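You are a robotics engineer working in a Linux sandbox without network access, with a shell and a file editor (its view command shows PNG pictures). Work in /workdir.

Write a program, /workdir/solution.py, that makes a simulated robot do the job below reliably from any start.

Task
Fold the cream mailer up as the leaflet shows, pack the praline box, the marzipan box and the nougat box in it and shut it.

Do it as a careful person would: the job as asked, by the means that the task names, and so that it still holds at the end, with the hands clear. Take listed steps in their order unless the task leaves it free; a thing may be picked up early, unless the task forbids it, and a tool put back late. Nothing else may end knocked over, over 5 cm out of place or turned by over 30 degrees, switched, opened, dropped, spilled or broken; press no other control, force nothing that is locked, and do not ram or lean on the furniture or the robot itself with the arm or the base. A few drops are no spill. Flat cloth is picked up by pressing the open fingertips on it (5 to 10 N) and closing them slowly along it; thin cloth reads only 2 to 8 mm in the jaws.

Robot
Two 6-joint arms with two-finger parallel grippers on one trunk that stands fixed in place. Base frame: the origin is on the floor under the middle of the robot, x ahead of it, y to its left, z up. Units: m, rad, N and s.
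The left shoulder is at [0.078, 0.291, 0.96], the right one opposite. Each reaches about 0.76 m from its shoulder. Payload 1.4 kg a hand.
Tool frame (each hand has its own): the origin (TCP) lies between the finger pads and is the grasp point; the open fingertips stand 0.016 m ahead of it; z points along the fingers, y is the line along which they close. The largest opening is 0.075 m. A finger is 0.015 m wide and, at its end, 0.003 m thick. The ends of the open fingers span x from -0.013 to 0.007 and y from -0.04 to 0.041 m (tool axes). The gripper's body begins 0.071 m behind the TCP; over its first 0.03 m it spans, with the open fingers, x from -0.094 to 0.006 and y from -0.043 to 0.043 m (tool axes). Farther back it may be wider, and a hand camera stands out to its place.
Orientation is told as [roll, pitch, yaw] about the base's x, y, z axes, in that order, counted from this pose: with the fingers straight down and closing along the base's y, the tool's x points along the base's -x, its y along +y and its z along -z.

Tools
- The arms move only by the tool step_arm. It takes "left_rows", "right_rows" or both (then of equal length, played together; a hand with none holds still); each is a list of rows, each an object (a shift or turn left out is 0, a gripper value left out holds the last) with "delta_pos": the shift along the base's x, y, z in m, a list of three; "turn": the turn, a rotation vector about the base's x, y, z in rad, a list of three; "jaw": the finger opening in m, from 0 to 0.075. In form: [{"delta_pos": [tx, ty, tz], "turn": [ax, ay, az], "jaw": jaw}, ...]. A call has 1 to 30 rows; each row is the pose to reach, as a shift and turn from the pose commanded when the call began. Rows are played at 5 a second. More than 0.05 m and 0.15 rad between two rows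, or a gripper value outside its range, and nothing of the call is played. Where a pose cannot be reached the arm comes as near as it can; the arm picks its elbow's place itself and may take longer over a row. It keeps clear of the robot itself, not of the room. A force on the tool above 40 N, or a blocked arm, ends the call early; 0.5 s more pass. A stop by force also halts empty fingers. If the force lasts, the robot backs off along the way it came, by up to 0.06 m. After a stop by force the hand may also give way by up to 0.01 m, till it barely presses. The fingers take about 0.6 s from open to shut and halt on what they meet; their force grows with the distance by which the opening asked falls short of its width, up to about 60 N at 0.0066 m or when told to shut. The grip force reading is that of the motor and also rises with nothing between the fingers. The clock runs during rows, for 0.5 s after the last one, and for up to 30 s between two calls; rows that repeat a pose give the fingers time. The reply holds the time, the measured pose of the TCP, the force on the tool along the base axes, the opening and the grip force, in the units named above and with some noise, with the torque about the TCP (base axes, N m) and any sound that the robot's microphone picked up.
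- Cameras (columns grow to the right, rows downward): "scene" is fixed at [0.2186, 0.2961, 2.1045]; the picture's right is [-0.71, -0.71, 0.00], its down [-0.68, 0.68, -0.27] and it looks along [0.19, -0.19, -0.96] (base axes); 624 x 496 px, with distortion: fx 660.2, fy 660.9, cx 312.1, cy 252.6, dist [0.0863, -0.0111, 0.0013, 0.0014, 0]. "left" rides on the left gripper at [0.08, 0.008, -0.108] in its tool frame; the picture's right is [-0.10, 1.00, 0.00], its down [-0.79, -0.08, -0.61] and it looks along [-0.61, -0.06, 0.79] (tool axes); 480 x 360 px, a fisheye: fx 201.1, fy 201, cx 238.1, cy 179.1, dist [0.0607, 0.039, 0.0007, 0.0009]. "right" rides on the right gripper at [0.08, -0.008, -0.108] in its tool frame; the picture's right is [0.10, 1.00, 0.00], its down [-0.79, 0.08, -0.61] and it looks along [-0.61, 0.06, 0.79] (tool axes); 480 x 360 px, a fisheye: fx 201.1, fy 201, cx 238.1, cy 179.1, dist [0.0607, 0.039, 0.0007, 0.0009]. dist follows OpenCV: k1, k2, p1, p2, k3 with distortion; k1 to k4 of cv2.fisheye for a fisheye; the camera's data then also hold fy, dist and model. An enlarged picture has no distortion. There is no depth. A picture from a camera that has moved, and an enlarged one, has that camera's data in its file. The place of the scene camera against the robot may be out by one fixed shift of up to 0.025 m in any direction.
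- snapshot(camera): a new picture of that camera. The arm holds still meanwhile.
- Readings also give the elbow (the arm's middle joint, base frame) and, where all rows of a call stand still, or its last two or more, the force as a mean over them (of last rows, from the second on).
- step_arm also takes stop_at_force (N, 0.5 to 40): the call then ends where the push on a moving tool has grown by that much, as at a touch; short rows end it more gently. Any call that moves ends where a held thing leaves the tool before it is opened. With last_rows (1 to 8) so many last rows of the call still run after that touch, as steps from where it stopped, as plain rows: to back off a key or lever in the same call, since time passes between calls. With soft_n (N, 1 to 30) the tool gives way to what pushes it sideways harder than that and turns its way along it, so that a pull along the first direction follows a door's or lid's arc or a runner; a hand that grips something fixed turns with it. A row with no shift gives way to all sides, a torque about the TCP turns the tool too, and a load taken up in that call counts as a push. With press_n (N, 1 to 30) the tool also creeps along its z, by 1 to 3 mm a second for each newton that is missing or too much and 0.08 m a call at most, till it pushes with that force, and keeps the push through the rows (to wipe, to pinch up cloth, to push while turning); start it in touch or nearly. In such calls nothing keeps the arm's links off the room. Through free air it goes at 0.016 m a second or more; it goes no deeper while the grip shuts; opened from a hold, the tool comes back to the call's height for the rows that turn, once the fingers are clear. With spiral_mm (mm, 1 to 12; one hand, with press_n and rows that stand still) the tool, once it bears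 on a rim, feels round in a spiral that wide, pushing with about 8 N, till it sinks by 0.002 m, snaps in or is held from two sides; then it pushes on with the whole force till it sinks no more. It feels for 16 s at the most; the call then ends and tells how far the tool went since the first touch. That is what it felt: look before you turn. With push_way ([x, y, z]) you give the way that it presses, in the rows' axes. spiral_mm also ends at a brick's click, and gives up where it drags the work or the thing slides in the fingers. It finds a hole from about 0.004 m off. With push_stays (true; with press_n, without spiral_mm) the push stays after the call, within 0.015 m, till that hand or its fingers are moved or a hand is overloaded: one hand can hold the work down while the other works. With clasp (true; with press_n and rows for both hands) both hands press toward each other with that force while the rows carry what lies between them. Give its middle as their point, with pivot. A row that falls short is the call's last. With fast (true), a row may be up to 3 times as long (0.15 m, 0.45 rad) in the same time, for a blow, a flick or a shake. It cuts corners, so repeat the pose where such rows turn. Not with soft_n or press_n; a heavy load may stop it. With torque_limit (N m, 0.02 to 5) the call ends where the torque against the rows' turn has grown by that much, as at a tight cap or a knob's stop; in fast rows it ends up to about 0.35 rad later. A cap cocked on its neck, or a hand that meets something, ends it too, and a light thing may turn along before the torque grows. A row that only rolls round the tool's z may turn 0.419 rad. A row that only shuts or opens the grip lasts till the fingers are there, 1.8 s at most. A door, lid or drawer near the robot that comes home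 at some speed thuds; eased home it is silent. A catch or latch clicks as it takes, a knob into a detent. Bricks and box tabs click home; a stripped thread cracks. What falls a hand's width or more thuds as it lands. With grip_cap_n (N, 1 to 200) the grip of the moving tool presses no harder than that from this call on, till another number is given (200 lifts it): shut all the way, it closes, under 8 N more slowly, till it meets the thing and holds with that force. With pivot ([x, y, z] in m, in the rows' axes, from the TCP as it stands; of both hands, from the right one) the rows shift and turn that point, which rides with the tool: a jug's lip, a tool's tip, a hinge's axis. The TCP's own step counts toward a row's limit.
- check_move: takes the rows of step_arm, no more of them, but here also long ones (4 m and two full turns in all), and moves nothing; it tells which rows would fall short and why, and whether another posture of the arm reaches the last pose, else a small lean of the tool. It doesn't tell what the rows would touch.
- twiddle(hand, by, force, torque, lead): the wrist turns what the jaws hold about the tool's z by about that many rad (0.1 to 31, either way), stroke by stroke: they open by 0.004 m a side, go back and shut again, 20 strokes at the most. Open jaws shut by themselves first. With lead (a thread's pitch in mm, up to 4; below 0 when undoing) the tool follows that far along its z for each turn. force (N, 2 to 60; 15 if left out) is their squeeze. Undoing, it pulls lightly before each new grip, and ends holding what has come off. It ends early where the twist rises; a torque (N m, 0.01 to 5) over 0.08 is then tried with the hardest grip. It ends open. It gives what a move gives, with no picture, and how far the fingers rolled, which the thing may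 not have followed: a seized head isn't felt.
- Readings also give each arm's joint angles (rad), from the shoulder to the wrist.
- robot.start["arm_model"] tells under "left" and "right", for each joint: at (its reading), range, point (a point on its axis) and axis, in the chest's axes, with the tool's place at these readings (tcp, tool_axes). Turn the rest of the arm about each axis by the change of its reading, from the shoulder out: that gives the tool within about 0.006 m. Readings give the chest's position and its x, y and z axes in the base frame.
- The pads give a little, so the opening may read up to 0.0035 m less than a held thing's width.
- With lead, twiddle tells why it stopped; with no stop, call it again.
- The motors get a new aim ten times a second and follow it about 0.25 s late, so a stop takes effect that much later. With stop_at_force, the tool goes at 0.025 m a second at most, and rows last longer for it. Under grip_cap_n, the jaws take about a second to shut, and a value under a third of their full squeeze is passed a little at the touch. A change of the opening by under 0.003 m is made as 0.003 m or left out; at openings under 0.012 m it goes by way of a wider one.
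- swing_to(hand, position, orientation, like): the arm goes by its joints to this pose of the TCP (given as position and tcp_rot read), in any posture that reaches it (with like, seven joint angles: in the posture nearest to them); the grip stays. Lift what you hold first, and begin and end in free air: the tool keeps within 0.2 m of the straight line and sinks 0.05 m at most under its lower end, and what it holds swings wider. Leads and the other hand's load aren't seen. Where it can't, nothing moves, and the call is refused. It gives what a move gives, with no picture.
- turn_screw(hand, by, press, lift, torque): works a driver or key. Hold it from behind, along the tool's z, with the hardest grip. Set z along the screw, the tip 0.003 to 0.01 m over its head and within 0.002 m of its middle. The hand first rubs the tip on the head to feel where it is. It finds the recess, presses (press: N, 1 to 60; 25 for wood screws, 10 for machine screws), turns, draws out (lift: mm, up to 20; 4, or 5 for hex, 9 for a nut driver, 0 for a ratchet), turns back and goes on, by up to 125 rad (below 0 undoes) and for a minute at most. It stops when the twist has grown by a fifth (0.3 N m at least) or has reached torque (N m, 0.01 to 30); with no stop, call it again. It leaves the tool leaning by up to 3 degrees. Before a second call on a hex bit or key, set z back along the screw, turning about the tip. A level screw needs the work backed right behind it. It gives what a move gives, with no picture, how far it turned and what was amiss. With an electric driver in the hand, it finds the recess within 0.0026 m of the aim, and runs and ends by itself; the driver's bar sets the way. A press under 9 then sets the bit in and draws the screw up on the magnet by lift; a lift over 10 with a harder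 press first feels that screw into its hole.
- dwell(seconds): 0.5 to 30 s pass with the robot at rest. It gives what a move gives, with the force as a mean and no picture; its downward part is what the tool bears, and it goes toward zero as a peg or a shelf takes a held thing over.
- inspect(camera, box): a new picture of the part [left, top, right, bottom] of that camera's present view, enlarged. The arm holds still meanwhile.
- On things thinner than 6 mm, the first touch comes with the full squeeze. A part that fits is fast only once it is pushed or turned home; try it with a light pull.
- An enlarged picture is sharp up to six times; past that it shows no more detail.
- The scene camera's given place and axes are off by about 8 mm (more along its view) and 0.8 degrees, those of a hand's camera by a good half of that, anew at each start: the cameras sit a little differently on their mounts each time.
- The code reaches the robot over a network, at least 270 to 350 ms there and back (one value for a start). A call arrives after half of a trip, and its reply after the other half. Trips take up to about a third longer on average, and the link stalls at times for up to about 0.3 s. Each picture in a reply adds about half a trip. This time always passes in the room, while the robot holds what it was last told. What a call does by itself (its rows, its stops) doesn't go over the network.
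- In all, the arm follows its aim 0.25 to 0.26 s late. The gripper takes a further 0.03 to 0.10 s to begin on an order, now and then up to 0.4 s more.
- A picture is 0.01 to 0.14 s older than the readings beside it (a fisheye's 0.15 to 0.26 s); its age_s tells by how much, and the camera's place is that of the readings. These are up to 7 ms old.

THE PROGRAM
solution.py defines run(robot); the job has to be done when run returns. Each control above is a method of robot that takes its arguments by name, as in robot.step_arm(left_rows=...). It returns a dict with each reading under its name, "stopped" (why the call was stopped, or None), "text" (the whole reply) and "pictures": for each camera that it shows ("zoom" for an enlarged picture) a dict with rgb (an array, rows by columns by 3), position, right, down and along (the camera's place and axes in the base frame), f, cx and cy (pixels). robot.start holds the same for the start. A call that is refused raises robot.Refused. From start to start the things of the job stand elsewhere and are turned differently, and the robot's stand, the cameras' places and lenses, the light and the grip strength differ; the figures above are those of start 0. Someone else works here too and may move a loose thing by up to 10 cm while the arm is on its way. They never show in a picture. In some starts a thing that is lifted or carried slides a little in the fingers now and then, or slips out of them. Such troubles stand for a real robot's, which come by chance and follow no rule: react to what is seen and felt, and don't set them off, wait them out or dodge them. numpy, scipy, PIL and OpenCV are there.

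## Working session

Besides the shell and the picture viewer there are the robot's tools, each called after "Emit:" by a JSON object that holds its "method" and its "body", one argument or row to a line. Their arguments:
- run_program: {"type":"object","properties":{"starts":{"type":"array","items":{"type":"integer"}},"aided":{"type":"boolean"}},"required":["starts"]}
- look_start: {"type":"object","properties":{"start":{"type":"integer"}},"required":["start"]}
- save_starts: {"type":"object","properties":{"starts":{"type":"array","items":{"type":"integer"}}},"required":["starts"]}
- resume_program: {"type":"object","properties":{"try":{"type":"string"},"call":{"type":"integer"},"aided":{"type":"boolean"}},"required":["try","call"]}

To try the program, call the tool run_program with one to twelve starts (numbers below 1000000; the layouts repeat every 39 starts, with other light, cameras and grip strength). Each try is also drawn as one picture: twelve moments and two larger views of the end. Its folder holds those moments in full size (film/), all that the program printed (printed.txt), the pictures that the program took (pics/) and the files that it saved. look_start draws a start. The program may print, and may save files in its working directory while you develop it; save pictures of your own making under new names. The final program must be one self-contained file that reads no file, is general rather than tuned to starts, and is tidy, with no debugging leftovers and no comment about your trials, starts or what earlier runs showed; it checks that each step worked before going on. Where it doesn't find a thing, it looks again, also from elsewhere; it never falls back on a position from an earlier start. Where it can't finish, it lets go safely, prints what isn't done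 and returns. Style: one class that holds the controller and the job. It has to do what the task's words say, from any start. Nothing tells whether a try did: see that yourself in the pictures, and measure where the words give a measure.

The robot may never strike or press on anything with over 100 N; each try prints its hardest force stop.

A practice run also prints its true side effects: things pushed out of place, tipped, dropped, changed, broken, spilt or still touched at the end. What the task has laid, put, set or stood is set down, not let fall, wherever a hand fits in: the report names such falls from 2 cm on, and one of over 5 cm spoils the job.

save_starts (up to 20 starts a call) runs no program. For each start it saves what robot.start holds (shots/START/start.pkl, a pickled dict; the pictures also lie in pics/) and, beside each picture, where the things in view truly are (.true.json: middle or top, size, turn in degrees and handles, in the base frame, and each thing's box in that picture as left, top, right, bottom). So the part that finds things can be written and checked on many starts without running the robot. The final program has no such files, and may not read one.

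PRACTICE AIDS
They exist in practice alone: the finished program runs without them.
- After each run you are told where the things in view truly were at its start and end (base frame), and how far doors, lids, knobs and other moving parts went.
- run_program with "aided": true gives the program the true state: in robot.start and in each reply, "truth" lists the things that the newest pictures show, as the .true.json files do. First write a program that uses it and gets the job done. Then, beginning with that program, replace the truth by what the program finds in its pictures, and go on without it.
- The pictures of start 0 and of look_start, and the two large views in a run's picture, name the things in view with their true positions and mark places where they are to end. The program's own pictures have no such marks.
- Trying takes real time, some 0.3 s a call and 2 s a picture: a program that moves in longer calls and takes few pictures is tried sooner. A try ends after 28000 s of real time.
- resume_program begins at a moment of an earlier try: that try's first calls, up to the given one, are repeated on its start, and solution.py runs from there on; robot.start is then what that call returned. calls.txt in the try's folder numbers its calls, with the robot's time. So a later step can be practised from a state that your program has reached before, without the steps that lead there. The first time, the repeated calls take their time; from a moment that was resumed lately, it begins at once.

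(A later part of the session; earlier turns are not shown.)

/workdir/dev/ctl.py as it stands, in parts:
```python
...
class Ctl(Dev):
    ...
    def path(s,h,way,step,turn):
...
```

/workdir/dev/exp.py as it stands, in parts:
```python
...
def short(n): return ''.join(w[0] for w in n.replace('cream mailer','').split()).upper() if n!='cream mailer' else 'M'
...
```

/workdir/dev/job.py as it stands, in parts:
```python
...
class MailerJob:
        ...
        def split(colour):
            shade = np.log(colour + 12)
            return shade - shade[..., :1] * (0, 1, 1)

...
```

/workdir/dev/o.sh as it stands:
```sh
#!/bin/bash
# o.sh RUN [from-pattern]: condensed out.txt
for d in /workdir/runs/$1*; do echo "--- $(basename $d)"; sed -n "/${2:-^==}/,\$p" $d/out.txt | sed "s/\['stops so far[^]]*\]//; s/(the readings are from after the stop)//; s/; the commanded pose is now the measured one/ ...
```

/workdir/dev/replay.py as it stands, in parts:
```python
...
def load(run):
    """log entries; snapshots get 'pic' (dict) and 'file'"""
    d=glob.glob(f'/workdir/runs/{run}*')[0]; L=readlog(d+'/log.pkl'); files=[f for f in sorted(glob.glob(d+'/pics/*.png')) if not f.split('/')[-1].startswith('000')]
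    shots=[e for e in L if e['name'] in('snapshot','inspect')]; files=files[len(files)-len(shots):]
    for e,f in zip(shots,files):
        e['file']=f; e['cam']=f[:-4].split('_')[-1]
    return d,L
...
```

```bash
cd /workdir; sed -n 1,216p dev/job.py
```

```text
"""Fold the mailer as its leaflet shows, pack the three treat boxes and shut it."""
import re
from collections import Counter
from functools import cache
from itertools import product, takewhile

import cv2
import numpy as np
from scipy.spatial import cKDTree
from scipy.spatial.transform import Rotation, Slerp

HANDS = ("left", "right")
TABLE = 0.72
UP = np.array([0.0, 0.0, 1.0])
TIP = np.array([0.0, 0.0, 0.016])
DOWNWARD = np.diag([-1.0, 1.0, -1.0])
JOINTS = [0, 1, 3, 4, 5, 6]
STIFFNESS = np.array([80.0, 80.0, 80.0, 12.0, 10.0, 10.0])
FRICTION_LAG = np.array([4.0, 13.0, 8.0, 10.0, 9.0, 7.0]) * 1e-3
UNSEEN_GIVE = np.array([0.0, 0.0, 0.0, 0.01, 0.01, 0.01])
STRAIGHT_ELBOW = 0.25
HALF_CARD = 0.0015
OTHER = {"left": "right", "right": "left"}
SIGN = {"left": -1, "right": 1}
SIDE = (" outer", " top", " inner")
EARS = (" front ear", " back ear")
OPEN = 0.03
FLOOR_SPOTS = sorted(product((0, -30, 30, -60, 60), (0, -22, 22, -34, -42)), key=lambda spot: np.hypot(*spot))
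HOLD_WAYS = sorted(product((0, -30, 30, -60, 60, -90, 90, -120, 120), (0, 12, -12, 23, -23, 33, -33), (0, -10, -20, -30, 10)),
                   key=lambda way: np.hypot(*way[1:]))
# Rolling a side up: its three creases' angles, the finger's distance down the inner wall, the hand's lean.
SIDE_ROLL = ((14, 3, 3, 47, 55), (40, 8, 8, 46, 50), (65, 8, 8, 44, 44), (90, 12, 8, 42, 35), (90, 44, 13, 42, 24),
             (90, 74, 14, 42, 12), (90, 86, 30, 42, 6), (90, 90, 50, 43, 2), (90, 88, 72, 45, 0))
ELASTIC = 11.0
KEPT = 0.6
SLIP = 0.45
YIELD = 18.0
EAR_PEAK = 156.0
WING_UP = 92.0
TIPPED = 12.0
PAST_UPRIGHT = 98.0
FARTHEST_PUSH = 0.068
# Leading the back wall over: its angle, and those of the lid, the wing and the ears that the table bends.
BACK_COURSE = ((35, 0, 25, 0), (70, 0, 5, 0), (100, 0, 0, 0), (134, -34, -8, 0), (162, -62, -15, -75))
# The lid's flaps: the least angle at which each goes into the box, and how far it is swung over.
FLAPS = {"tuck": (68, 164), "left wing": (83, 165), "right wing": (83, 165)}
PUSH_SPOTS = {"front ear": (126, -87), "back ear": (126, 87), "back": (75, 90), "wing": (123, 170), "tuck": (-25, 265)}
MOST_TRIES = 6
ROOMY = 12.0
HOOK = 28.0
TREATS = {"praline box": (0.020, 0.037, 0.0095), "marzipan box": (0.020, 0.038, 0.0085), "nougat box": (0.019, 0.036, 0.0085)}
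SLOT = {"praline box": -46, "marzipan box": 46, "nougat box": 0}
GENTLE = 10.0
BOARD = 0.01
# Ways to look at something: distance, lean back, lean outward, turn about the fingers.
PARKS = [(0.26, 12, 38), (0.28, 0, 32), (0.28, 26, 44)]
SURVEY_WAYS = [(0.24, 0, 10, 0), (0.17, 8, 8, 0), (0.13, 15, 20, 70), (0.13, 25, -10, -35), (0.14, 15, 45, 0)]
LOOKOUTS = [(0.25, 0.52, 0), (0.32, 0.2, 0), (0.4, 0.1, 14)]
VIAS = [(0, 0.1, 0.24), (-0.06, 0.2, 0.2), (-0.08, 0.1, 0.3)]
SEARCH_SPOTS = [(0.47, -0.22), (0.36, -0.24), (0.58, -0.2), (0.45, -0.05), (0.47, -0.36), (0.42, 0.12)]

g=lambda v:','.join(f'{x:.0f}' for x in v)


def turn(vector):
    return cv2.Rodrigues(np.asarray(vector, float))[0]


def linked(axes, points, angles, parents):
    """Rotations and shifts of links that each turn about a line on their parent; the first has none."""
    skew = axes[:, [[0, 2, 1], [2, 0, 0], [1, 0, 0]]] * [[0, -1, 1], [1, 0, -1], [-1, 1, 0]]
    change = np.sin(angles)[:, None, None] * skew + (1 - np.cos(angles))[:, None, None] * (skew @ skew)
    poses = np.zeros((len(axes), 4, 4))
    poses[:, :3] = np.concatenate([change, -change @ points[..., None]], 2)
    poses += np.eye(4)
    for k in range(1, len(poses)):
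        poses[k] = poses[parents[k]] @ poses[k]
    return poses[:, :3, :3], poses[:, :3, 3]


def turn_of(matrix):
    return Rotation.from_matrix(matrix).as_rotvec()


def unit(vector):
    return vector / np.linalg.norm(vector, axis=-1, keepdims=True)


def wrapped(angle):
    return (angle + np.pi) % (2 * np.pi) - np.pi


def sind(angle):
    return np.sin(np.radians(angle))


def cosd(angle):
    return np.cos(np.radians(angle))


def make_panels():
    """The blank in mm, u to the right and v toward the lid: parent, hinge point, hinge axis, outline."""
    def whole(half):
        return half + [(-u, v) for u, v in half[::-1]]

    notch = [(11 * cosd(a), -117.8 + 11 * sind(a)) for a in (0, 30, 60)]
    tuck = [(73.5, 221.2), (73.5, 258.4), (71.8, 266.6), (67, 273.9), (59.6, 278.8), (51.3, 280.4)]
    ear = [(85, 57.8), (133.1, 57.8), (137.2, 62), (137.2, 100), (111.7, 114.3), (85, 115.6)]
    outer = [(88.3, 54.3), (95, 56), (153, 56), (153, -56), (95, -56), (88.3, -54.3)]
    top = [(151.3, 52), (158.1, 52), (158.1, -52), (151.3, -52)]
    inner = [(158.1, 51.6), (221.7, 48.6), (221.7, -48.6), (158.1, -51.6)]
    wing = [(77, 120.6), (85.7, 121.8), (95, 125.2), (105.2, 131.6), (115.6, 141.5), (125, 153),
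            (132.9, 165.3), (132.9, 197.3), (77, 217.3)]
    panels = {
        "floor": (None, (0, 0), (1, 0), whole([(88.3, -54), (88.3, 54)])),
        "front": ("floor", (0, -54), (-1, 0), whole([(86.7, -54), (86.7, -117.8)] + notch)),
        "back": ("floor", (0, 54), (1, 0), whole([(86.7, 54), (86.7, 118)])),
        "lid": ("back", (0, 117.4), (1, 0), whole([(78.7, 117.4), (78.7, 222.8)])),
        "tuck": ("lid", (0, 221.2), (1, 0), whole(tuck)),
    }
    for s, side in ((1, "right"), (-1, "left")):
        for name, parent, hinge, outline, flip in (
                ("front ear", "front", 85, ear, -1), ("back ear", "back", 85, ear, 1),
                ("outer", "floor", 88.3, outer, 1), ("top", side + " outer", 151.3, top, 1),
                ("inner", side + " top", 158.1, inner, 1), ("wing", "lid", 77, wing, 1)):
            panels[side + " " + name] = (parent, (s * hinge, 0), (0, -s), [(s * u, flip * v) for u, v in outline])
    return panels


def outer_edge(name):
    """The way out from a panel's crease, how far its outer edge lies that way, and the crease's point behind its middle."""
    _, hinge, axis, outline = PANELS[name]
    out = np.array([-axis[1], axis[0], 0.0])
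    far = (np.array(outline) - hinge) @ out[:2]
    return out, far.max(), np.r_[np.array(outline)[far == far.max()].mean(0), 0] - far.max() * out


def raster(outlines, holes=()):
    mask = np.zeros((960, 1040), np.uint8)
    for value, shapes in ((1, outlines), (0, holes)):
        for shape in shapes:
            cv2.fillPoly(mask, [np.int32((np.array(shape) + [260, 160]) * 32)], value, shift=4)
    return mask


def look_up(table, uv, *index):
    row = np.minimum(np.maximum(uv[..., 1] * 2000 + 320.5, 0), 959).astype(int)
    col = np.minimum(np.maximum(uv[..., 0] * 2000 + 520.5, 0), 1039).astype(int)
    return table[index + (row, col)]


def covered(mask, uv, *index):
    return look_up(mask, uv, *index) > 0


def make_hand():
    """Points on the shut hand in its own axes, and the side to which each moves as the fingers open."""
    points = []
    for z in (16, 11, 5, -1, -8, -15, -23, -32, -42, -53):
        back = np.interp(z, (-54, -49, -40, -21, 16), (-96, -75, -57, -39, -7))
        thick = np.interp(z, (-64, -40, -11, 16), (24, 18.6, 6.6, 2))
        points += [(x, s * y, z, s) for x in np.linspace(back, 6.5, 3 + int(-back / 11)) for s in (1, -1) for y in (0, thick)]
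    points += [(x, y, z, 0) for x in np.linspace(-96, 6, 8) for y in np.linspace(-46, 46, 7) for z in (-60, -72, -85)
               if z != -72 or abs(y) == 46 or x in (-96, 6)]
    points += [(-44 + 29 * cosd(a), 29 * sind(a), z, 0) for a in range(0, 360, 45) for z in range(-100, -170, -16)]
    points += [(x, 0, -125, 0) for x in range(-10, 70, 12)]
    points += [(85 + x, y, -115 + z, 0) for x, y, z in product((-18, 0, 18), (-22, 0, 22), (-18, 0, 18))]
    points = np.array(points)
    return points[:, :3] / 1000, np.outer(points[:, 3], (0, 0.5, 0))


def make_edges():
    """Points along the cut edges and the creases: panel, whether on a crease, place, direction along and out of the panel."""
    found = []
    for k, outline in [(k, PANELS[name][3]) for k, name in enumerate(NAMES)] + [(0, slot) for slot in SLOTS]:
        corners = np.array(outline, float) / 1000
        for a, b in zip(corners, np.roll(corners, -1, 0)):
            along, count = unit(b - a), round(np.linalg.norm(b - a) / 0.0035)
            for i in range(count):
                point = a + (b - a) * (i + 0.5) / count
                for out in (along[::-1] * (1, -1), along[::-1] * (-1, 1)):
                    crease = k > 0 and abs((point - HINGES[k, :2]) @ out) < 1e-6 and out @ outer_edge(NAMES[k])[0][:2] < -0.99
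                    if crease or covered(BLANK, point - 0.0012 * out) and not covered(BLANK, point + 0.0009 * out):
                        found.append((k, crease, *point, 0, *along, 0, *out, 0))
    found = np.array(found)
    return found[:, 0].astype(int), found[:, 1] > 0, found[:, 2:5], found[:, 5:8], found[:, 8:]


PANELS = make_panels()
NAMES = list(PANELS)
SLOTS = [[(a * u, b * v) for u, v in ((80.6, 17), (85.6, 17), (85.6, 40.2), (80.6, 40.2))]
         for a in (1, -1) for b in (1, -1)]
HINGES = np.array([np.r_[PANELS[name][1], 0] / 1000 for name in NAMES])
AXES = np.array([np.r_[PANELS[name][2], 0.0] for name in NAMES])
SPRING = np.array([2.4e-3 * np.ptp(np.array(PANELS[name][3]) @ PANELS[name][2]) for name in NAMES])
MASKS = np.array([raster([PANELS[name][3]]) for name in NAMES])
BLANK = raster([PANELS[name][3] for name in NAMES], SLOTS)
GAPS = np.array([np.uint8(np.minimum(cv2.distanceTransform(1 - mask, cv2.DIST_L2, 5), 255)) for mask in MASKS])
HAND, HAND_SIDE = make_hand()
BALL = unit(np.array([p for p in np.ndindex(3, 3, 3) if p.count(1) in (0, 2)]) - 1.0)
FROM_TIP = np.r_[(TIP[2] - HAND[:, 2]) * 1000, np.full(8 * len(BALL), 1e3), np.full(2 * len(BALL), -1)]
PLATFORM = (np.array([-0.1, 0.0, 0.5]), 0.0, np.array([0.262, 0.6, 0.367]))
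EDGE_PANEL, EDGE_CREASE, EDGE_POINT, EDGE_ALONG, EDGE_OUT = make_edges()
PARENTS = np.array([0] + [NAMES.index(PANELS[name][0]) for name in NAMES[1:]])

# What is estimated: each arm's errors (joint offsets, shift and tilt of its base, twist of its camera,
# and the small turn and shift that differ from pose to pose), the mailer's place and each crease's angle.
ARM = {"left": slice(0, 21), "right": slice(21, 42)}
ARM_SPREAD = np.array([0.012, 0.02, 0.02, 0.05, 0.02, 0.06] + [0.007] * 3 + [0.012] * 3 + [0.004] * 3
                      + [0.003] * 3 + [0.001] * 3)
PLACE = slice(42, 45)
FOLD = slice(45, 45 + len(NAMES))
CARRIES = np.eye(len(NAMES), dtype=bool)
for child in range(len(NAMES) - 1, 0, -1):
    CARRIES[PARENTS[child]] |= CARRIES[child]
```

```bash
cd /workdir; cat > dev/ang.py <<'EOF'
import sys; sys.path.insert(0,'/workdir/dev')
from replay import *
d,L=load(sys.argv[1]); a,b=int(sys.argv[2]),int(sys.argv[3]); t=0; old=None
pick=sys.argv[4].split(',') if len(sys.argv)>4 else None
for e in L:
    t=e['reply'].get('clock',t)
    if a<=e['call']<=b and e['name'][:4] in('step','dwel'):
        T=e['reply'].get('truth',[]); s=' '.join(f"{short(x['name'])}={x['now']:.0f}" for x in T if abs(x.get('now',0))>1 and (not pick or short(x['name']) in pick))
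        r=e['reply']; w=f"w={r['left_width']*1000:.0f},{r['right_width']*1000:.0f} g={r['left_grip_force']:.0f},{r['right_grip_force']:.0f}"
        if s!=old: print(e['call'],f'{t:.0f}',s,w,'CLICK' if 'click' in r['text'] else '')
        old=s
EOF
for r in 045 046 047; do echo $r; python3 dev/ang.py $r 185 240 FW,BW,RFE,RBE,ROW,RWT,RIW; done; echo 048;  python3 dev/ang.py 048 262 300 FW,BW,LFE,LBE,LOW,LWT,LIW; echo 058;  python3 dev/ang.py 058_start19 150 170 FW,BW,RFE,RBE,ROW,RWT,RIW
```

```text
045
185 503 FW=89 BW=81 RFE=86 RBE=90 w=3,75 g=51,0 
186 507 FW=90 BW=81 RFE=86 w=3,0 g=51,39 
191 515 FW=90 BW=81 RFE=86 RBE=90 w=3,0 g=51,40 
192 517 FW=90 ROW=2 BW=81 RFE=86 RBE=90 w=3,0 g=51,39 
193 519 RIW=7 FW=88 RWT=7 ROW=13 RFE=86 BW=81 RBE=90 w=3,0 g=51,39 
194 522 RIW=8 FW=88 RWT=9 ROW=37 RFE=86 RBE=90 BW=81 w=3,0 g=51,39 
195 525 RIW=7 FW=88 RWT=8 ROW=69 RFE=87 RBE=90 BW=81 w=3,20 g=51,0 
196 528 RIW=10 RWT=12 FW=88 ROW=90 RFE=90 RBE=90 BW=81 w=3,39 g=51,0 
197 530 RIW=14 RWT=42 FW=88 ROW=90 RFE=90 RBE=90 BW=81 w=3,52 g=51,0 
198 532 RIW=14 RWT=69 RFE=90 ROW=90 FW=88 RBE=90 BW=82 w=3,59 g=51,0 
199 534 RIW=37 RWT=76 RFE=90 ROW=90 FW=88 RBE=90 BW=82 w=3,55 g=51,0 
200 536 RFE=90 RIW=58 ROW=90 RWT=83 FW=88 RBE=90 BW=83 w=3,45 g=51,0 
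201 538 RFE=90 ROW=90 RIW=76 RWT=88 FW=88 RBE=89 BW=83 w=3,32 g=51,1 
202 546 RFE=90 ROW=90 RIW=109 RWT=71 FW=87 RBE=90 BW=83 w=3,9 g=51,24 
205 551 RWT=69 FW=87 RFE=90 RIW=109 ROW=90 RBE=90 BW=83 w=3,24 g=52,0 
206 555 FW=87 RWT=46 RIW=64 BW=83 ROW=52 RFE=86 w=3,75 g=51,0 
046
201 538 RFE=89 RIW=72 ROW=89 RWT=84 FW=88 RBE=89 BW=83 w=3,30 g=51,0 
202 540 RFE=89 RIW=77 ROW=89 RWT=88 RBE=89 FW=88 BW=83 w=3,22 g=52,1 
203 541 RFE=89 RIW=89 ROW=89 RWT=80 RBE=90 FW=88 BW=83 w=3,18 g=51,8 
204 543 RFE=90 RIW=104 ROW=90 RWT=70 RBE=90 FW=88 BW=83 w=3,13 g=51,6 
206 546 RFE=90 RIW=105 ROW=90 RWT=70 RBE=90 FW=88 BW=83 w=3,13 g=51,5 
207 548 RFE=90 ROW=90 RIW=109 RWT=69 RBE=90 FW=88 BW=83 w=3,12 g=51,2 
209 550 RFE=90 ROW=90 RIW=112 RWT=68 RBE=90 FW=88 BW=83 w=3,8 g=51,51 
210 552 RFE=90 ROW=90 RIW=111 RWT=69 RBE=90 FW=88 BW=83 w=3,8 g=51,51 
212 555 RFE=90 ROW=90 RIW=108 RWT=71 RBE=90 FW=88 BW=83 w=3,22 g=51,0 
213 558 RWT=71 FW=88 RFE=90 RIW=108 ROW=90 RBE=90 BW=83 w=3,22 g=51,0 
214 562 FW=88 RWT=71 BW=83 RFE=90 ROW=90 RIW=108 w=3,75 g=51,0 
047
219 569 RWT=71 FW=88 RIW=108 ROW=90 RFE=90 RBE=90 BW=83 w=3,0 g=51,32 
220 571 RWT=71 RIW=108 ROW=90 FW=88 RFE=90 RBE=90 BW=83 w=3,0 g=51,32 
221 572 RWT=79 RIW=100 ROW=90 FW=88 RFE=90 RBE=90 BW=83 w=3,0 g=51,32 
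222 574 RWT=79 RIW=100 ROW=90 RFE=90 FW=88 RBE=90 BW=83 w=3,0 g=51,32 
224 577 RWT=80 RIW=99 ROW=90 RFE=90 FW=88 RBE=90 BW=88 w=3,0 g=51,32 CLICK
226 581 RWT=82 RIW=98 ROW=90 RFE=90 FW=88 RBE=90 BW=88 w=3,0 g=50,32 
227 583 RWT=94 ROW=90 RIW=86 RFE=90 FW=88 RBE=90 BW=88 w=3,0 g=51,32 
230 587 RWT=93 FW=88 ROW=90 RIW=86 RFE=90 RBE=90 BW=88 w=3,0 g=51,32 
231 592 FW=88 BW=88 RWT=93 RFE=90 ROW=90 RIW=86 w=3,75 g=51,0 
048
262 687 LBE=-36 FW=88 BW=88 w=0,2 g=36,51 
264 692 LBE=-8 FW=88 w=0,2 g=36,51 
265 696 LBE=36 FW=88 LFE=83 w=0,2 g=36,52 
266 701 LBE=78 FW=88 LFE=83 w=0,2 g=36,51 
267 704 LBE=128 FW=88 LFE=83 BW=88 w=0,2 g=35,52 
268 707 LBE=156 FW=88 BW=88 LFE=83 w=0,2 g=36,51 
269 709 LBE=159 FW=88 BW=88 LFE=83 w=0,2 g=36,51 
270 715 FW=88 LBE=87 LFE=83 w=0,2 g=36,51 
271 719 FW=88 BW=88 LFE=83 w=75,2 g=0,51 
277 733 LIW=7 FW=89 LWT=7 LOW=13 BW=88 LFE=83 w=0,2 g=37,52 
278 740 LIW=13 LWT=25 FW=89 LFE=90 LOW=90 LBE=90 w=50,2 g=0,52 
279 742 LIW=13 LWT=45 FW=89 LFE=90 LOW=90 LBE=90 w=55,2 g=0,51 
280 746 LFE=89 LOW=89 LIW=62 LWT=98 FW=89 LBE=89 w=35,2 g=1,51 
281 748 LFE=90 LIW=108 LOW=90 LWT=73 FW=88 LBE=90 w=8,2 g=51,51 
284 755 LFE=90 LOW=90 LIW=104 LWT=76 FW=88 LBE=90 w=28,2 g=0,51 
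285 757 FW=88 LWT=76 LFE=90 LIW=103 LOW=90 LBE=90 w=28,2 g=0,51 
286 762 FW=88 LWT=77 LIW=102 LOW=90 LFE=90 LBE=90 w=24,2 g=0,51 
287 764 LWT=77 FW=88 LIW=102 LOW=90 LFE=90 LBE=90 w=24,2 g=0,51 
288 768 LWT=82 FW=88 LIW=98 LOW=90 LFE=90 LBE=90 w=24,2 g=0,51 CLICK
289 771 FW=88 LWT=82 LIW=98 LOW=90 LFE=90 LBE=90 w=24,2 g=0,51 
290 774 LWT=82 LIW=98 LOW=90 LFE=90 FW=89 LBE=90 w=24,30 g=0,0 
291 779 FW=89 LWT=82 BW=89 LFE=90 LOW=90 w=75,30 g=0,0 
292 784 LWT=82 LFE=90 LOW=90 LIW=98 w=75,75 g=0,0 
058
150 467 FW=88 BW=78 RFE=86 RBE=85 w=2,75 g=54,0 
151 473 FW=88 BW=78 RFE=86 w=2,0 g=54,40 
156 481 RIW=1 FW=88 RWT=1 ROW=3 BW=78 RFE=86 RBE=85 w=2,0 g=54,39 
157 483 RIW=6 FW=88 RWT=7 ROW=12 BW=78 RFE=86 RBE=85 w=2,0 g=54,39 
158 490 RIW=14 RWT=25 FW=88 ROW=90 RFE=90 RBE=90 BW=78 w=2,50 g=54,0 
159 496 RIW=83 ROW=88 RWT=66 RFE=89 RBE=89 FW=88 BW=78 w=2,35 g=54,0 
160 503 RIW=69 FW=88 RWT=38 RFE=86 ROW=59 RBE=85 BW=80 w=2,28 g=54,0 
161 504 RIW=69 FW=88 RWT=38 RFE=86 ROW=57 RBE=85 BW=80 w=2,28 g=54,0 
162 507 RIW=65 FW=88 RWT=36 RFE=86 RBE=85 ROW=51 BW=80 w=2,0 g=54,42 
163 510 RIW=72 FW=88 RWT=38 RFE=86 ROW=50 RBE=85 BW=80 w=2,0 g=54,42 
164 511 RIW=73 FW=88 RWT=38 RFE=86 ROW=50 RBE=85 BW=80 w=2,0 g=54,42 
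165 514 RIW=77 RWT=40 RFE=86 FW=88 ROW=53 RBE=96 BW=81 w=2,0 g=54,41 
166 518 RIW=65 FW=88 RWT=36 RFE=86 RBE=85 ROW=51 BW=81 w=2,0 g=54,42 
167 523 FW=88 BW=81 RFE=86 RIW=65 w=2,75 g=54,0 
169 530 FW=62 BW=81 RFE=86 RIW=65 w=31,75 g=0,0 
170 534 RIW=65 RWT=36 RFE=86 ROW=51 RBE=85 w=75,75 g=0,0 
```

```bash
cd /workdir
printf '058_start19 149\nJ.stood=82\n' > dev/resume.txt; sed -n 2215,2290p dev/job.py; cat dev/exp.py
```

```text
    def height_of(self, name):
        """How high a flap's outer edge is above the table, in mm."""
        (rots, shifts), k, (out, reach, middle) = self.frames(), NAMES.index(name), outer_edge(name)
        return self.local(rots[k] @ (middle + reach * out) / 1000 + shifts[k])[2]

    def next_step(self):
        """What is to be done next, by how the mailer was seen to be: its name, its method and what that is given."""
        sides = [side for side in HANDS[::-1] if side + " outer" not in self.latched]
        self.stood = max(self.stood, self.fold("back"))
        if len(sides) == 2 and self.stood < 76:
            if self.height_of("right wing") < 34:
                return "raising the wing", self.raise_wing
            return "raising the back wall", self.raise_back
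        if len(sides) == 2 and self.fold("front") < 44:
            return ("creasing the front wall", self.crease_front) if self.fold("front") < 18 else ("raising the front wall", self.push_front)
        for side in sides:
            if OTHER[side] not in self.held:
                return f"holding the front wall for the {side} side", self.take_front, side
            for ear in self.loose_ears(side):
                return f"turning the {ear} in", self.swing_flap, side, ear, EAR_PEAK
            if self.rolled(side):
                return f"pressing the {side} side home", self.press_side, side
            return f"rolling the {side} side up", self.roll_side, side
        for name in TREATS:
            if name not in self.packed:
                return f"packing the {name}", self.pack, name
        if self.fold("lid") > 83:
            return None
        for hand in HANDS:
            if self.loose_flaps(hand):
                return f"folding the {self.loose_flaps(hand)[0]}", self.fold_flaps, hand
        return "shutting the lid", self.shut

    def let_go_of_all(self):
        """Draw both hands back along their fingers and up; one that pinches the card opens and goes first."""
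        for hand in sorted(HANDS, key=lambda hand: hand not in self.held):
            place, axes = self.true_pose(hand, self.last[hand]["q"])
            tip, jaw = place + axes @ TIP, OPEN if hand in self.held else max(self.last[hand]["jaw"], self.reading[hand + "_width"] + 0.01 * self.gripping(hand))
            self.set_folds(self.sprung())
            self.held.pop(hand, None)
            back, aside = -0.045 * axes[:, 2], np.array([0, -0.05 * SIGN[hand], 0])
            for step in [0 * back, back, back + 0.06 * UP, back + 0.09 * UP + aside] * bool(tip[2] < TABLE + 0.17):
                try:
                    self.move({hand: [dict(point=tip + step, axes=axes, jaw=min(jaw, 0.075), rows=4)]}, 12)
                except Setback:
                    continue

    def work(self):
        """Take step after step, each checked by a look at what has come of it. Gives what is left undone, if anything."""
        while True:
            doing = "looking at the mailer"
            try:
                self.look()
                if not (step := self.next_step()):
                    return None
                doing, method, *given = step
                self.tries[doing] += 1
                if self.tries[doing] > MOST_TRIES:
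                    return doing
                self.note(doing)
                method(*given)
            except Setback as setback:
                print(f"Setback in {doing}: {setback}.")
                self.let_go_of_all()
                self.tries["setbacks"] += 1
                if self.tries["setbacks"] > 4 * MOST_TRIES:
                    return doing
import sys, pickle, time, glob
sys.path.insert(0,'/workdir/dev')
from job import *
import job
np.set_printoptions(precision=1,suppress=True,linewidth=170)
def short(n): return ''.join(w[0] for w in n.replace('cream mailer','').split()).upper() if n!='cream mailer' else 'M'
def jobname(n): return n.replace('cream mailer ','').replace('wall top','top').replace(' wall','').replace('lid wing','wing').replace(' flap','')
g=lambda v:','.join(f'{x:.0f}' for x in v)
class Proxy:
    def __init__(s,robot,J): s._r=robot; s._J=J; s.start=robot.start; s.Refused=robot.Refused
    def __getattr__(s,name):
        def call(**kw):
            J=s._J; J.calls+=1; r=getattr(s._r,name)(**kw); J.take(r)
            with open('log.pkl','ab') as f: pickle.dump(dict(call=J.calls,name=name,reply={k:v for k,v in r.items() if k!='pictures'},state=J.state.copy(),cov=J.cov.astype(np.float32) if name=='snapshot' else None,lens=J.lens,sent=dict(J.sent),last=dict(J.last),T=dict(J.T),reading={k:v for k,v in J.reading.items() if k not in('pictures','text','truth','arm_model')},tag=J.tag,all={k:v for k,v in J.__dict__.items() if k not in('robot','reading')}|dict(reading={k:v for k,v in J.reading.items() if k!='pictures'})),f)
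            return r
        return call
class X(MailerJob):
    dry=False
    def draw(s,*a): pass
    def __init__(s,robot,resume=None):
        s.calls=0; s.T={}; s.tag=''
        if isinstance(resume,tuple):
            d=glob.glob(f'/workdir/runs/{resume[0]}*')[0]; e=[e for e in readlog(d+'/log.pkl') if e['call']==resume[1]][0]
            s.fill(robot); s.__dict__.update(e['all']); s.robot=Proxy(robot,s)
            if e['name'] not in('snapshot','inspect'): s.reading=e['reply']
            if isinstance(s.blocks,list): s.blocks={'platform':PLATFORM,'leaflet':s.blocks[-1]}; true_blocks(s,s.T)
        elif resume:
            s.fill(robot); s.__dict__.update(pickle.load(open(resume,'rb'))); s.robot=Proxy(robot,s)
        else:
            super().__init__(Proxy(robot,s)); s.take(robot.start)
    def fill(s,robot):
        MailerJob.__init__(s,type('R',(),dict(start=pickle.load(open('/workdir/shots/12/start.pkl','rb')))))
    def true_place(s):
        m=s.T['cream mailer']; return np.r_[m['centre'][:2],np.radians(m['yaw'])]
    quiet=False
    def note(s,doing):
        s.tag=doing; print(f"== #{s.calls} {s.reading['clock']:.0f}s {doing}")
        if doing.startswith(s.until): raise SystemExit
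    until=()
    def locate(s,views,thorough=False):
        t=time.process_time(); fit=super().locate(views,thorough); s.cpu=time.process_time()-t
        if s.T and not s.dry:
            m=s.T['cream mailer']; d=s.state[PLACE]-s.true_place(); d[2]=wrapped(d[2])
            o=[f"{short(n)}{t_['now']:.0f}{s.fold(jobname(n))-t_['now']:+.0f}"+('' if n in s.fresh else '?') for n,t_ in s.T.items() if 'now' in t_ and jobname(n) not in s.latched and max(abs(t_['now']),abs(s.fold(jobname(n))))>4]
            print(f"#{s.calls} {''.join(v['hand'][0] for v in views)} fit{fit*100:.0f} {g(s.true_place()*[1000,1000,57.3])} e{g(d*[1000,1000,57.3])}"+(f" tilt{m['tilt']}" if m['tilt'] else ''),*o)
        elif not s.dry: print(f"#{s.calls} fit{fit*100:.0f} {g(s.state[PLACE]*[1000,1000,57.3])}",*[f'{short(n)}{s.fold(n):.0f}' for n in NAMES if n not in s.latched and abs(s.fold(n))>4])
        return fit
    def why(s,h,aim,other=None): return why(s,h,aim,other)
    def peak(s,h,name,folds): s.show([h],f'peak {g(folds.values())}')
    def take(s,r):
        s.fresh={t['name'] for t in r.get('truth',[])}
        s.T.update({t['name']:t for t in r.get('truth',[])})
    def mark(s,name):
        s.tag=name; d={k:v for k,v in s.__dict__.items() if k!='robot'}; d['reading']={k:v for k,v in s.reading.items() if k!='pictures'}
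        pickle.dump(d,open(f'{name}.pkl','wb')); print(f'[{name} call {s.calls}]')
    def truth(s):
        m=s.T.get('cream mailer')
        return ((f"{m['centre'][0]*1000:.0f},{m['centre'][1]*1000:.0f},{m['yaw']:.0f}"+(f" tilt{m['tilt']}" if m['tilt'] else '')) if m else '')+' '+' '.join(f"{short(n)}={t['now']:.0f}{'' if n in s.fresh else '?'}" for n,t in s.T.items() if 'now' in t and abs(t['now'])>1.4)
    def show(s,hands=HANDS,tag=''):
        L=s.reading; o=f"{tag} {L['clock']:.0f}s"
        for h in hands:
            p,R=s.pose(h); at=s.last[h]['at']; pd,Rd=s.true_pose(h,s.last[h]['q'])
            o+=f" {h[0]}={g(s.local(p+R@at))} e={g((p+R@at-pd-Rd@at)@s.basis()*1000)} r={np.degrees(np.linalg.norm(turn_of(R@Rd.T))):.0f} F={','.join(f'{x:.1f}' for x in s.force(h)@s.basis())} w={L[h+'_width']*1000:.0f}"
        ex=[l for l in L['text'].split('\n') if l and not l.startswith(('left_','right_','left joints','right joints','clock','chest'))]
        print(f'#{s.calls}',o,L['stopped'] or '',ex or '','|',s.truth())
    def go(s,left=None,right=None,tag='',quiet=False,free=False,**kw):
        ways={h:(w if isinstance(w,list) else [w]) for h,w in(('left',left),('right',right)) if w is not None}
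        ok=s.travel(ways,**kw) if free else s.move(ways,**kw)
        if not quiet or not ok: s.show(ways,tag)
        return ok
    def st(s,h,aims,tag='',**kw):
        ok=s.steer(h,aims,**kw); s.show([h],tag+f' trim{g(s.trim[h]*1000)}'); return ok
    def use_truth(s):
        for n,t in s.T.items():
            if 'now' in t and n in s.fresh and jobname(n) in NAMES: s.state[FOLD.start+NAMES.index(jobname(n))]=np.radians(t['now']); s.rests[jobname(n)]=s.rests[jobname(n)] if any(CARRIES[NAMES.index(jobname(n)),NAMES.index(v[0])] for v in s.held.values()) else t['now']
    def zoom(s,p,half):
        if not hasattr(s,'cam'): s.cam={k:v for k,v in s.snap('scene').items() if k not in('rgb','smooth')}
        c=s.cam; P=s.world(np.array(p,float)); u=project(c,P); r=half/1000/np.linalg.norm(P-c['place'])*c['f']
        s.robot.inspect(camera='scene',box=[int(max(0,u[0]-r)),int(max(0,u[1]-r*.8)),int(min(623,u[0]+r)),int(min(495,u[1]+r*.8))])
def base(p,yaw=0,pitch=0,roll=0,**kw):
    return dict(point=np.array(p,float),axes=Rotation.from_euler('zyx',[yaw,pitch,roll],degrees=True).as_matrix()@DOWNWARD,**kw)
def readlog(f):
    out=[]
    with open(f,'rb') as h:
        while True:
            try: out.append(pickle.load(h))
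            except EOFError: return out

def desc(J,name,p):
    if not p: return 'NONE'
    h,gr,hold,path=p; o=h[0]
    for f in (path[0],path[-1]):
        a=J.on_panel(name,gr,J.scene(f)); z=-a['axes'][:,2]@J.basis(); o+=f" [{g(f.values())}] up={g(z*100)}"
    return o+f" hold {g(J.local(hold['point'])[:2])} lean {np.degrees(np.arccos(-hold['axes'][2,2])):.0f}"

def why(J,h,aim,other=None):
    """which limit binds for this aim"""
    place=aim['point']-aim['axes']@aim['at']; q,ok=J.joints_for(h,place,aim['axes'],J.chain[h]['rest']); P=J.body(h,q,aim['jaw']); rots,shifts=aim['scene']; touch=aim.get('touch',{})
    reach=np.r_[(TIP[2]-HAND[:,2])*1000,np.full(len(P)-len(HAND),1e3)]; loc=(P-shifts[:,None])@rots
    gaps=np.hypot(look_up(GAPS,loc,np.arange(len(NAMES))[:,None])/2,loc[...,2]*1000)-5; D={}
    part=lambda i:'arm' if i>=len(HAND) else g(HAND[i]*1000)
    for k,n in enumerate(NAMES):
        x=np.where(reach<touch.get(n,0),99,gaps[k]); D[n+'@'+part(x.argmin())]=x.min()
    x=np.where(reach>=touch.get('table',0),(P[:,2]-TABLE)*1000-4,99); D['table@'+part(x.argmin())]=x.min()
    for i,(c,yaw,half) in J.blocks.items():
        x=np.where(reach<touch.get(i,0),99,(np.abs((P-c)@turn(UP*yaw))-half).max(1)*1000-8); D[f'{i}@'+part(x.argmin())]=x.min()
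    lim=J.chain[h]['limits']; x=70*(np.minimum(q-lim[:,0],lim[:,1]-q)-(0.1,0.1,0.2,0.08,0.15,0.08)); D[f'joint{x.argmin()}']=x.min() if ok else -99
    if other is not None: D['other']=other.query(P)[0].min()*1000-22
    return ' '.join(f'{k}={v:.0f}' for k,v in sorted(D.items(),key=lambda x:x[1])[:3])

def true_blocks(J,T):
    for n in TREATS:
        t=T[n]; J.blocks[n]=(np.array(t['centre']),np.radians(t['yaw']),np.array(TREATS[n]))
    t=T['marzipan box']; J.blocks['board']=(np.r_[t['centre'][:2],.725],np.radians(t['yaw']),np.array([.12,.07,.005]))
```

Emit:
{"method": "resume_program", "body": {
  "try": "058_start19",
  "call": 149,
  "aided": true
}}

```text
start 19: the program ran to its end; ended at 903 s after 134 calls; force stops 0; side effects: parcel front is still touched; picture: runs/062_start19/film.png
truly, at the start (base frame, m): cream mailer middle [0.438, 0.0, 0.721], turned -62.0 degrees; praline box middle [0.552, -0.409, 0.739], turned 108.0 degrees; cream mailer inside top [0.442, 0.002, 0.723], turned -62.0 degrees; marzipan box middle [0.528, -0.335, 0.738], turned 108.0 degrees; nougat box middle [0.503, -0.26, 0.738], turned 108.0 degrees; cream mailer left front ear middle [0.312, 0.056, 0.721], turned to -0.0 degrees (shut 90.0, open 0.0); cream mailer left outer wall middle [0.381, 0.106, 0.721], turned to -0.0 degrees (shut 90.0, open 0.0); cream mailer left wall top middle [0.365, 0.137, 0.721], turned to 0.0 degrees (shut 90.0, open 0.0); cream mailer front wall middle [0.363, -0.04, 0.721], turned to 0.0 degrees (shut 90.0, open 0.0); cream mailer left inner wall middle [0.348, 0.167, 0.721], turned to 0.0 degrees (shut 90.0, open 0.0); cream mailer left back ear middle [0.461, 0.136, 0.721], turned to 0.0 degrees (shut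 90.0, open 0.0); cream mailer right front ear middle [0.416, -0.135, 0.721], turned to -0.0 degrees (shut 90.0, open 0.0); cream mailer back wall middle [0.514, 0.041, 0.721], turned to -0.0 degrees (shut 90.0, open 0.0); cream mailer right outer wall middle [0.495, -0.105, 0.721], turned to -0.0 degrees (shut 90.0, open 0.0); cream mailer left lid wing middle [0.54, 0.169, 0.721], turned to 0.0 degrees (shut 90.0, open 0.0); cream mailer right wall top middle [0.512, -0.136, 0.721], turned to 0.0 degrees (shut 90.0, open 0.0)
truly, at the end (base frame, m): cream mailer middle [0.418, 0.204, 0.722], turned -91.0 degrees; praline box middle [0.552, -0.409, 0.739], turned 108.0 degrees; cream mailer inside top [0.422, 0.204, 0.723], turned -91.0 degrees; marzipan box middle [0.528, -0.335, 0.738], turned 108.0 degrees; nougat box middle [0.503, -0.26, 0.738], turned 108.0 degrees; cream mailer front wall middle [0.363, 0.205, 0.753], turned to 89.1 degrees (shut 90.0, open 0.0); cream mailer right wall top middle [0.416, 0.119, 0.785], turned to 81.8 degrees (shut 90.0, open 0.0); cream mailer right inner wall middle [0.416, 0.123, 0.755], turned to 97.5 degrees (shut 90.0, open 0.0); cream mailer right outer wall middle [0.416, 0.115, 0.753], turned to 89.6 degrees (shut 90.0, open 0.0); cream mailer back wall middle [0.472, 0.203, 0.753], turned to 88.9 degrees (shut 90.0, open 0.0); cream mailer left front ear middle [0.389, 0.291, 0.752], turned to 86.3 degrees (shut 90.0, open 0.0); cream mailer left inner wall middle [0.42, 0.3, 0.786], turned to 57.1 degrees (shut 90.0, open 0.0); cream mailer lid middle [0.494, 0.202, 0.833], turned to -22.1 degrees (shut 90.0, open 0.0); cream mailer left back ear middle [0.45, 0.29, 0.752], turned to 85.5 degrees (shut 90.0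, open 0.0); cream mailer right lid wing middle [0.489, 0.102, 0.834], turned to 6.9 degrees (shut 90.0, open 0.0); cream mailer left outer wall middle [0.42, 0.312, 0.746], turned to 50.7 degrees (shut 90.0, open 0.0)
truly, parts that move: cream mailer left front ear turns from 90 (shut) to 0 (open) degrees: -0 at the start, -0.4 to 157 on the way, 86.3 at the end; cream mailer left outer wall turns from 90 (shut) to 0 (open) degrees: -0 at the start, -0 to 90.4 on the way, 50.7 at the end; cream mailer left wall top turns from 90 (shut) to 0 (open) degrees: 0 at the start, -0.1 to 98.3 on the way, 55.8 at the end; cream mailer front wall turns from 90 (shut) to 0 (open) degrees: 0 at the start, 0 to 111.2 on the way, 89.1 at the end; cream mailer left inner wall turns from 90 (shut) to 0 (open) degrees: 0 at the start, 0 to 100.4 on the way, 57.1 at the end; cream mailer left back ear turns from 90 (shut) to 0 (open) degrees: 0 at the start, -39.2 to 156.6 on the way, 85.5 at the end; cream mailer right front ear turns from 90 (shut) to 0 (open) degrees: -0 at the start, -0 to 161.7 on the way, 89.5 at the end; cream mailer back wall turns from 90 (shut) to 0 (open) degrees: -0 at the start, -0 to 149.7 on the way, 88.9 at the end
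```

```bash
cd /workdir; dev/o.sh 062 . 230
```

```text
--- 062_start19
#151 r fit85 426,204,-91 e-5,2,0 FW88+1 LBE-21-0 RFE86-2 BW74+0 LLW-5+5 L-24-1 RBE85-2
== #151 466s rolling the right side up
swing back 91,-0,41 91,16,39
#153 r fit86 426,204,-91 e-6,3,0 FW88-1 LBE-21-0 RFE86-3 BW74-1 LLW-5+5? L-24+1? RBE85-2
#157 peak 98 484s r=122,67,114 e=-0,-2,1 r=1 F=-0.9,1.8,0.0 w=0 | 426,204,-91 FW=88 LBE=-21 RFE=86? BW=92 LLW=-5? L=-23 RBE=85 RLW=11
#160 r fit89 426,204,-91 e-7,4,1 FW88+1 LBE-21+0 RFE86+0 BW86-1 LLW-5+5 L-23+0 RBE85-1 RLW7+1?
roll (-15, -22, 20)
#165 peak 510s r=198,-15,20 e=-1,-0,-0 r=0 F=0.7,-0.3,0.8 w=0 | 426,205,-91 tilt9 LOW=3 LWT=6 FW=88 LBE=-21 RFE=86 BW=86 LLW=-5? L=-23? RBE=85 RLW=7?
#168 peak 90,88,72 524s r=61,-13,30 e=-2,2,7 r=1 F=1.2,0.4,-2.5 w=35 | 424,206,-91 FW=88 LBE=-21? RFE=89 BW=85 ROW=89 LLW=-5? RWT=94 RIW=58 L=-23? RBE=90 RLW=7
#169 peak 528s r=80,-12,25 e=-5,3,9 r=1 F=0.1,0.1,-1.5 w=22 | 424,206,-91 FW=88 LBE=-21? RFE=89 BW=85 ROW=89 LLW=-5? RWT=91 RIW=73 L=-23? RBE=89 RLW=7
#170 peak 532s r=82,-19,6 e=-3,-4,-3 r=1 F=0.7,-0.0,-20.5 w=24 | 424,206,-91 FW=88 LBE=-21? RFE=89 BW=85 ROW=89 LLW=-5? RWT=87 RIW=79 L=-23? RBE=89 RLW=7
#171 peak 536s r=77,-15,8 e=-5,-0,-2 r=1 F=1.0,-0.3,-1.0 w=27 | 424,206,-91 FW=88 LBE=-21? RFE=89 BW=85 ROW=89 LLW=-5? RWT=85 RIW=80 L=-23? RBE=89 RLW=7
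#174 r fit76 423,204,-91 e-5,2,-0 FW88+1 LBE-21+1 RFE86+1 BW84-1 ROW60-12? LLW-5+5 RWT56-21? RIW46+18 L-23+0 RBE85-1? RLW7+2?
== #174 544s rolling the right side up
swing back 91,16,39 91,16,39
#176 r fit59 423,204,-91 e-6,3,0 FW88+1 LBE-21+1 RFE86+1 BW84-1 ROW60-10? LLW-5+5? RWT53-15 RIW46+16 L-23+2? RBE85-1 RLW7-0
#179 peak 98 564s r=122,60,119 e=-1,0,4 r=1 F=0.4,-1.4,-0.3 w=0 | 423,204,-91 tilt1 FW=89 LBE=-21 RFE=86? BW=92 ROW=49 LLW=-5? RWT=53 RIW=46 L=-23? RBE=88 RLW=14
#182 r fit77 423,204,-91 e-8,4,0 FW88+1 LBE-21+0 RFE86+2 BW86-1 ROW49-0? LLW-5+5 RWT53-14? RIW46+14 L-21+0 RBE88-4? RLW7+1?
roll (-15, -22, 20)
#187 peak 589s r=96,-15,80 e=0,0,-1 r=0 F=-0.3,0.1,-0.3 w=69 | 423,204,-91 FW=88 LBE=-21? RFE=86 BW=86 ROW=49 LLW=-5? RWT=53 RIW=46 L=-21? RBE=85 RLW=7
#190 peak 90,88,72 600s r=68,-15,23 e=5,0,-0 r=1 F=1.6,-0.4,1.0 w=28 | 423,204,-91 FW=88 LBE=-21? RFE=89 BW=86 ROW=89 LLW=-5? RWT=85 RIW=78 L=-21? RBE=89 RLW=7
#191 peak 604s r=84,-13,22 e=-1,2,6 r=1 F=0.1,-0.3,0.2 w=16 | 423,204,-91 FW=88 LBE=-21? RFE=90 BW=86 ROW=90 LLW=-5? RWT=74 RIW=97 L=-21? RBE=90 RLW=7
#192 peak 607s r=86,-21,2 e=1,-6,-7 r=2 F=0.9,-0.4,-19.0 w=16 | 423,204,-91 FW=88 LBE=-21 RFE=89 BW=86 ROW=90 LLW=-5? RWT=72 RIW=102 L=-21? RBE=89 RLW=7?
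#193 peak 611s r=91,-17,8 e=9,-2,-2 r=2 F=-1.3,0.6,-2.8 w=28 | 423,204,-91 FW=88 LBE=-21? RFE=90 BW=86 ROW=90 LLW=-5? RWT=75 RIW=104 L=-21? RBE=90 RLW=7
#196 r fit72 423,204,-91 e-5,2,-0 FW88+1 LBE-21+1 RFE90-3 BW86-1 ROW90-0 LLW-5+5? RWT76-5 RIW103+12 L-21+1 RBE90-8? RLW7+2?
== #196 619s pressing the right side home
#199 peak 634s r=86,-13,62 e=5,-5,-5 r=2 F=0.5,0.2,-16.8 w=0 ['heard: click, click'] | 423,204,-91 FW=88 LBE=-21? RFE=90 BW=88 ROW=90 LLW=-5? RWT=82 RIW=98 L=-21 RBE=90 RLW=7
#202 r fit72 423,204,-91 e-5,2,-0 FW88+1 LBE-21+1 RFE90-6 BW88-1 ROW90+0 LLW-5+5? RWT82+5 RIW98-4 L-21+1 RBE90-7? RLW7+2?
#207 lr fit81 423,204,-91 e-7,4,0 LBE-21+0 LLW-5+5 L-21-1 RLW7-0
== #207 652s holding the front wall for the left side
side [416.3 207.9 -90.8] [ 26.2 -106. 0. ] [-0.8 0.6 0. ]
#209 r fit64 423,204,-91 e-10,6,-0 LBE-21+0? LLW-5+5 L-21-1 RLW7-1
#217 l fit85 422,204,-92 e-6,3,1 tilt1 LBE-21-0? LLW-5+5? L-22+1 RLW7-3
== #217 681s turning the left front ear in
swing left front ear -46,-39,80 -46,-39,80 -64,-19,75 -64,-19,75 -64,0,77 -64,19,75 -64,19,75 -64,19,75
#219 l fit84 422,203,-92 e-6,4,1 LBE-21-1? LLW-5+5? L-22+0? RLW7-3?
#225 peak 156 707s l=-49,-35,34 e=0,-1,-1 r=0 F=-0.5,-0.6,1.1 w=0 | 422,203,-92 tilt1 LFE=156 FW=88 LBE=-21 RFE=90 BW=88 ROW=90 LLW=-5? RWT=82 RIW=98 L=-22? RBE=90 RLW=7?
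#228 l fit81 421,203,-92 e-7,2,-0 tilt1 LFE86+95 LBE-21-0? LLW-5+5? L-22-0 RLW7-2
== #228 716s turning the left back ear in
swing left back ear -47,-0,88 -26,21,94 -47,20,86 -64,0,77 -64,-0,77 -64,-19,75 -62,-37,69 -60,-57,57 -60,-57,57
#231 l fit63 421,202,-92 e-8,3,-0 LFE86+96 LBE-21-0 LLW-5+5 L-22-2? RLW7-2?
#237 peak 156 748s l=-48,32,34 e=1,-2,-1 r=1 F=0.2,0.4,-0.1 w=0 | 421,202,-92 LFE=88 FW=88 LBE=157 RFE=90 BW=89 ROW=90 LLW=-5 RWT=82 RIW=98 L=-22 RBE=90? RLW=7?
#240 l fit79 421,202,-92 e-7,3,0 LFE82+100 LBE82+9 LLW-5+5? L-22+1 RLW7-2
== #240 757s rolling the left side up
roll (-5, -22, 20)
#246 peak 774s l=-200,-5,21 e=-1,0,1 r=0 F=-0.1,0.3,-0.2 w=0 | 417,201,-91 tilt12 LFE=82 FW=88 LBE=82? RFE=90 BW=89 ROW=90 LLW=-5? RWT=82 RIW=98 L=-22? RBE=90 RLW=7?
#249 peak 90,88,72 788s l=-64,-6,24 e=-1,-1,1 r=0 F=-1.4,0.5,-1.5 w=35 | 417,202,-91 LFE=89 LOW=89 LWT=98 FW=89 LIW=56 LBE=89 RFE=90 BW=89 ROW=90 LLW=-5? RWT=82 RIW=98 L=-22? RBE=90? RLW=7?
#250 peak 792s l=-82,-6,21 e=3,-1,5 r=1 F=-0.5,2.4,-5.6 w=24 | 417,202,-91 LFE=89 LOW=89 LWT=96 FW=89 LIW=65 LBE=89 RFE=90 BW=89 ROW=90 LLW=-5? RWT=82 RIW=98 L=-22? RBE=90? RLW=7?
#251 peak 796s l=-80,-12,6 e=5,-7,-3 r=2 F=-0.7,-0.1,-21.2 w=27 | 417,202,-91 LFE=89 LOW=89 LWT=95 FW=89 LIW=67 LBE=89 RFE=90 BW=89 ROW=90 LLW=-5? RWT=82 RIW=98 L=-22? RBE=90? RLW=7?
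#252 peak 800s l=-79,-6,11 e=3,-0,1 r=1 F=-0.6,0.3,-2.7 w=28 | 417,202,-91 LFE=89 LOW=89 LWT=95 FW=89 LIW=68 LBE=89 RFE=90 BW=89 ROW=90 LLW=-5? RWT=82 RIW=98 L=-22? RBE=90? RLW=7?
#255 l fit72 417,202,-91 e-6,6,-0 LFE86+95 LOW61-13? LWT60-21? LIW38+25 LBE85+6 LLW-5+5? L-22+2 RLW7-1?
== #255 807s rolling the left side up
roll (-15, -15, 20)
#260 peak 825s l=-94,-15,78 e=1,0,-0 r=1 F=-1.1,-0.7,0.3 w=69 | 417,203,-91 LFE=86 LOW=51 LWT=57 FW=90 LIW=38 LBE=86 RFE=90 BW=89? ROW=90 LLW=-5? RWT=82 RIW=98 L=-22? RBE=90 RLW=7?
#263 peak 90,88,72 837s l=-66,-17,23 e=-3,-2,-1 r=1 F=-1.2,0.0,-0.2 w=28 | 417,203,-91 LFE=89 LOW=89 LWT=94 FW=89 LIW=66 LBE=89 RFE=90 BW=89? ROW=90 LLW=-5? RWT=82 RIW=98 L=-22? RBE=90 RLW=7?
#264 peak 840s l=-81,-17,22 e=4,-2,6 r=1 F=-0.7,1.9,-5.6 w=22 | 417,203,-91 LFE=89 LOW=89 LWT=89 FW=89 LIW=75 LBE=89 RFE=90 BW=89? ROW=90 LLW=-5? RWT=82 RIW=98 L=-22? RBE=90 RLW=7?
#265 peak 844s l=-80,-21,5 e=5,-6,-4 r=2 F=-0.8,-0.3,-20.3 w=24 | 417,203,-91 LFE=89 LOW=89 LWT=88 FW=89 LIW=76 LBE=89 RFE=90 BW=89? ROW=90 LLW=-5? RWT=82 RIW=98 L=-22? RBE=90 RLW=7?
#266 peak 848s l=-80,-18,9 e=2,-3,-1 r=1 F=-0.4,0.0,-1.1 w=28 | 418,203,-91 LFE=89 LOW=89 LWT=82 FW=89 LIW=84 LBE=89 RFE=90 BW=89? ROW=90 LLW=-5? RWT=82 RIW=98 L=-22? RBE=90 RLW=7?
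#269 l fit73 418,203,-91 e-7,6,-0 LFE86+95 LOW50-2? LWT56-18? LIW49+22 LBE86+6 LLW-5+5? L-22+2 RLW7-1?
== #269 855s rolling the left side up
roll (-15, -15, 20)
#274 peak 872s l=-91,-16,73 e=1,-1,-1 r=0 F=-1.0,-1.2,0.7 w=67 | 418,204,-91 LFE=86 LOW=50 LWT=56 FW=89 LIW=49 LBE=86 RFE=90 BW=89? ROW=90 LLW=-5? RWT=82 RIW=98 L=-22? RBE=90 RLW=7?
#277 peak 90,88,72 884s l=-67,-18,22 e=-4,-3,-1 r=1 F=-1.0,0.1,0.1 w=30 | 418,204,-91 LFE=89 LOW=89 LWT=83 FW=89 LIW=79 LBE=89 RFE=90 BW=89? ROW=90 LLW=-5? RWT=82 RIW=98 L=-22? RBE=90 RLW=7?
#278 peak 887s l=-83,-18,21 e=2,-2,5 r=1 F=-0.3,1.8,-5.1 w=17 | 418,204,-91 LFE=89 LOW=89 LWT=77 FW=89 LIW=94 LBE=89 RFE=90 BW=89? ROW=90 LLW=-5? RWT=82 RIW=98 L=-22? RBE=90 RLW=7?
#279 peak 891s l=-83,-22,2 e=2,-7,-7 r=1 F=-0.4,-1.2,-17.0 w=17 | 418,204,-91 LFE=89 LOW=89 LWT=73 FW=89 LIW=100 LBE=89 RFE=90 BW=89? ROW=90 LLW=-5? RWT=82 RIW=98 L=-22? RBE=90 RLW=7?
#280 peak 895s l=-81,-21,6 e=1,-6,-4 r=1 F=-0.3,-0.3,1.0 w=28 | 418,204,-91 LFE=89 LOW=89 LWT=77 FW=89 LIW=92 LBE=89 RFE=90 BW=89? ROW=90 LLW=-5? RWT=82 RIW=98 L=-22? RBE=90 RLW=7?
#283 l fit69 418,204,-91 e-6,6,-0 LFE86+95 LOW51-0? LWT56-6? LIW57+15 LBE86+6 LLW-5+5? L-22+1 RLW7-1?
LEFT rolling the left side up 902.2
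```

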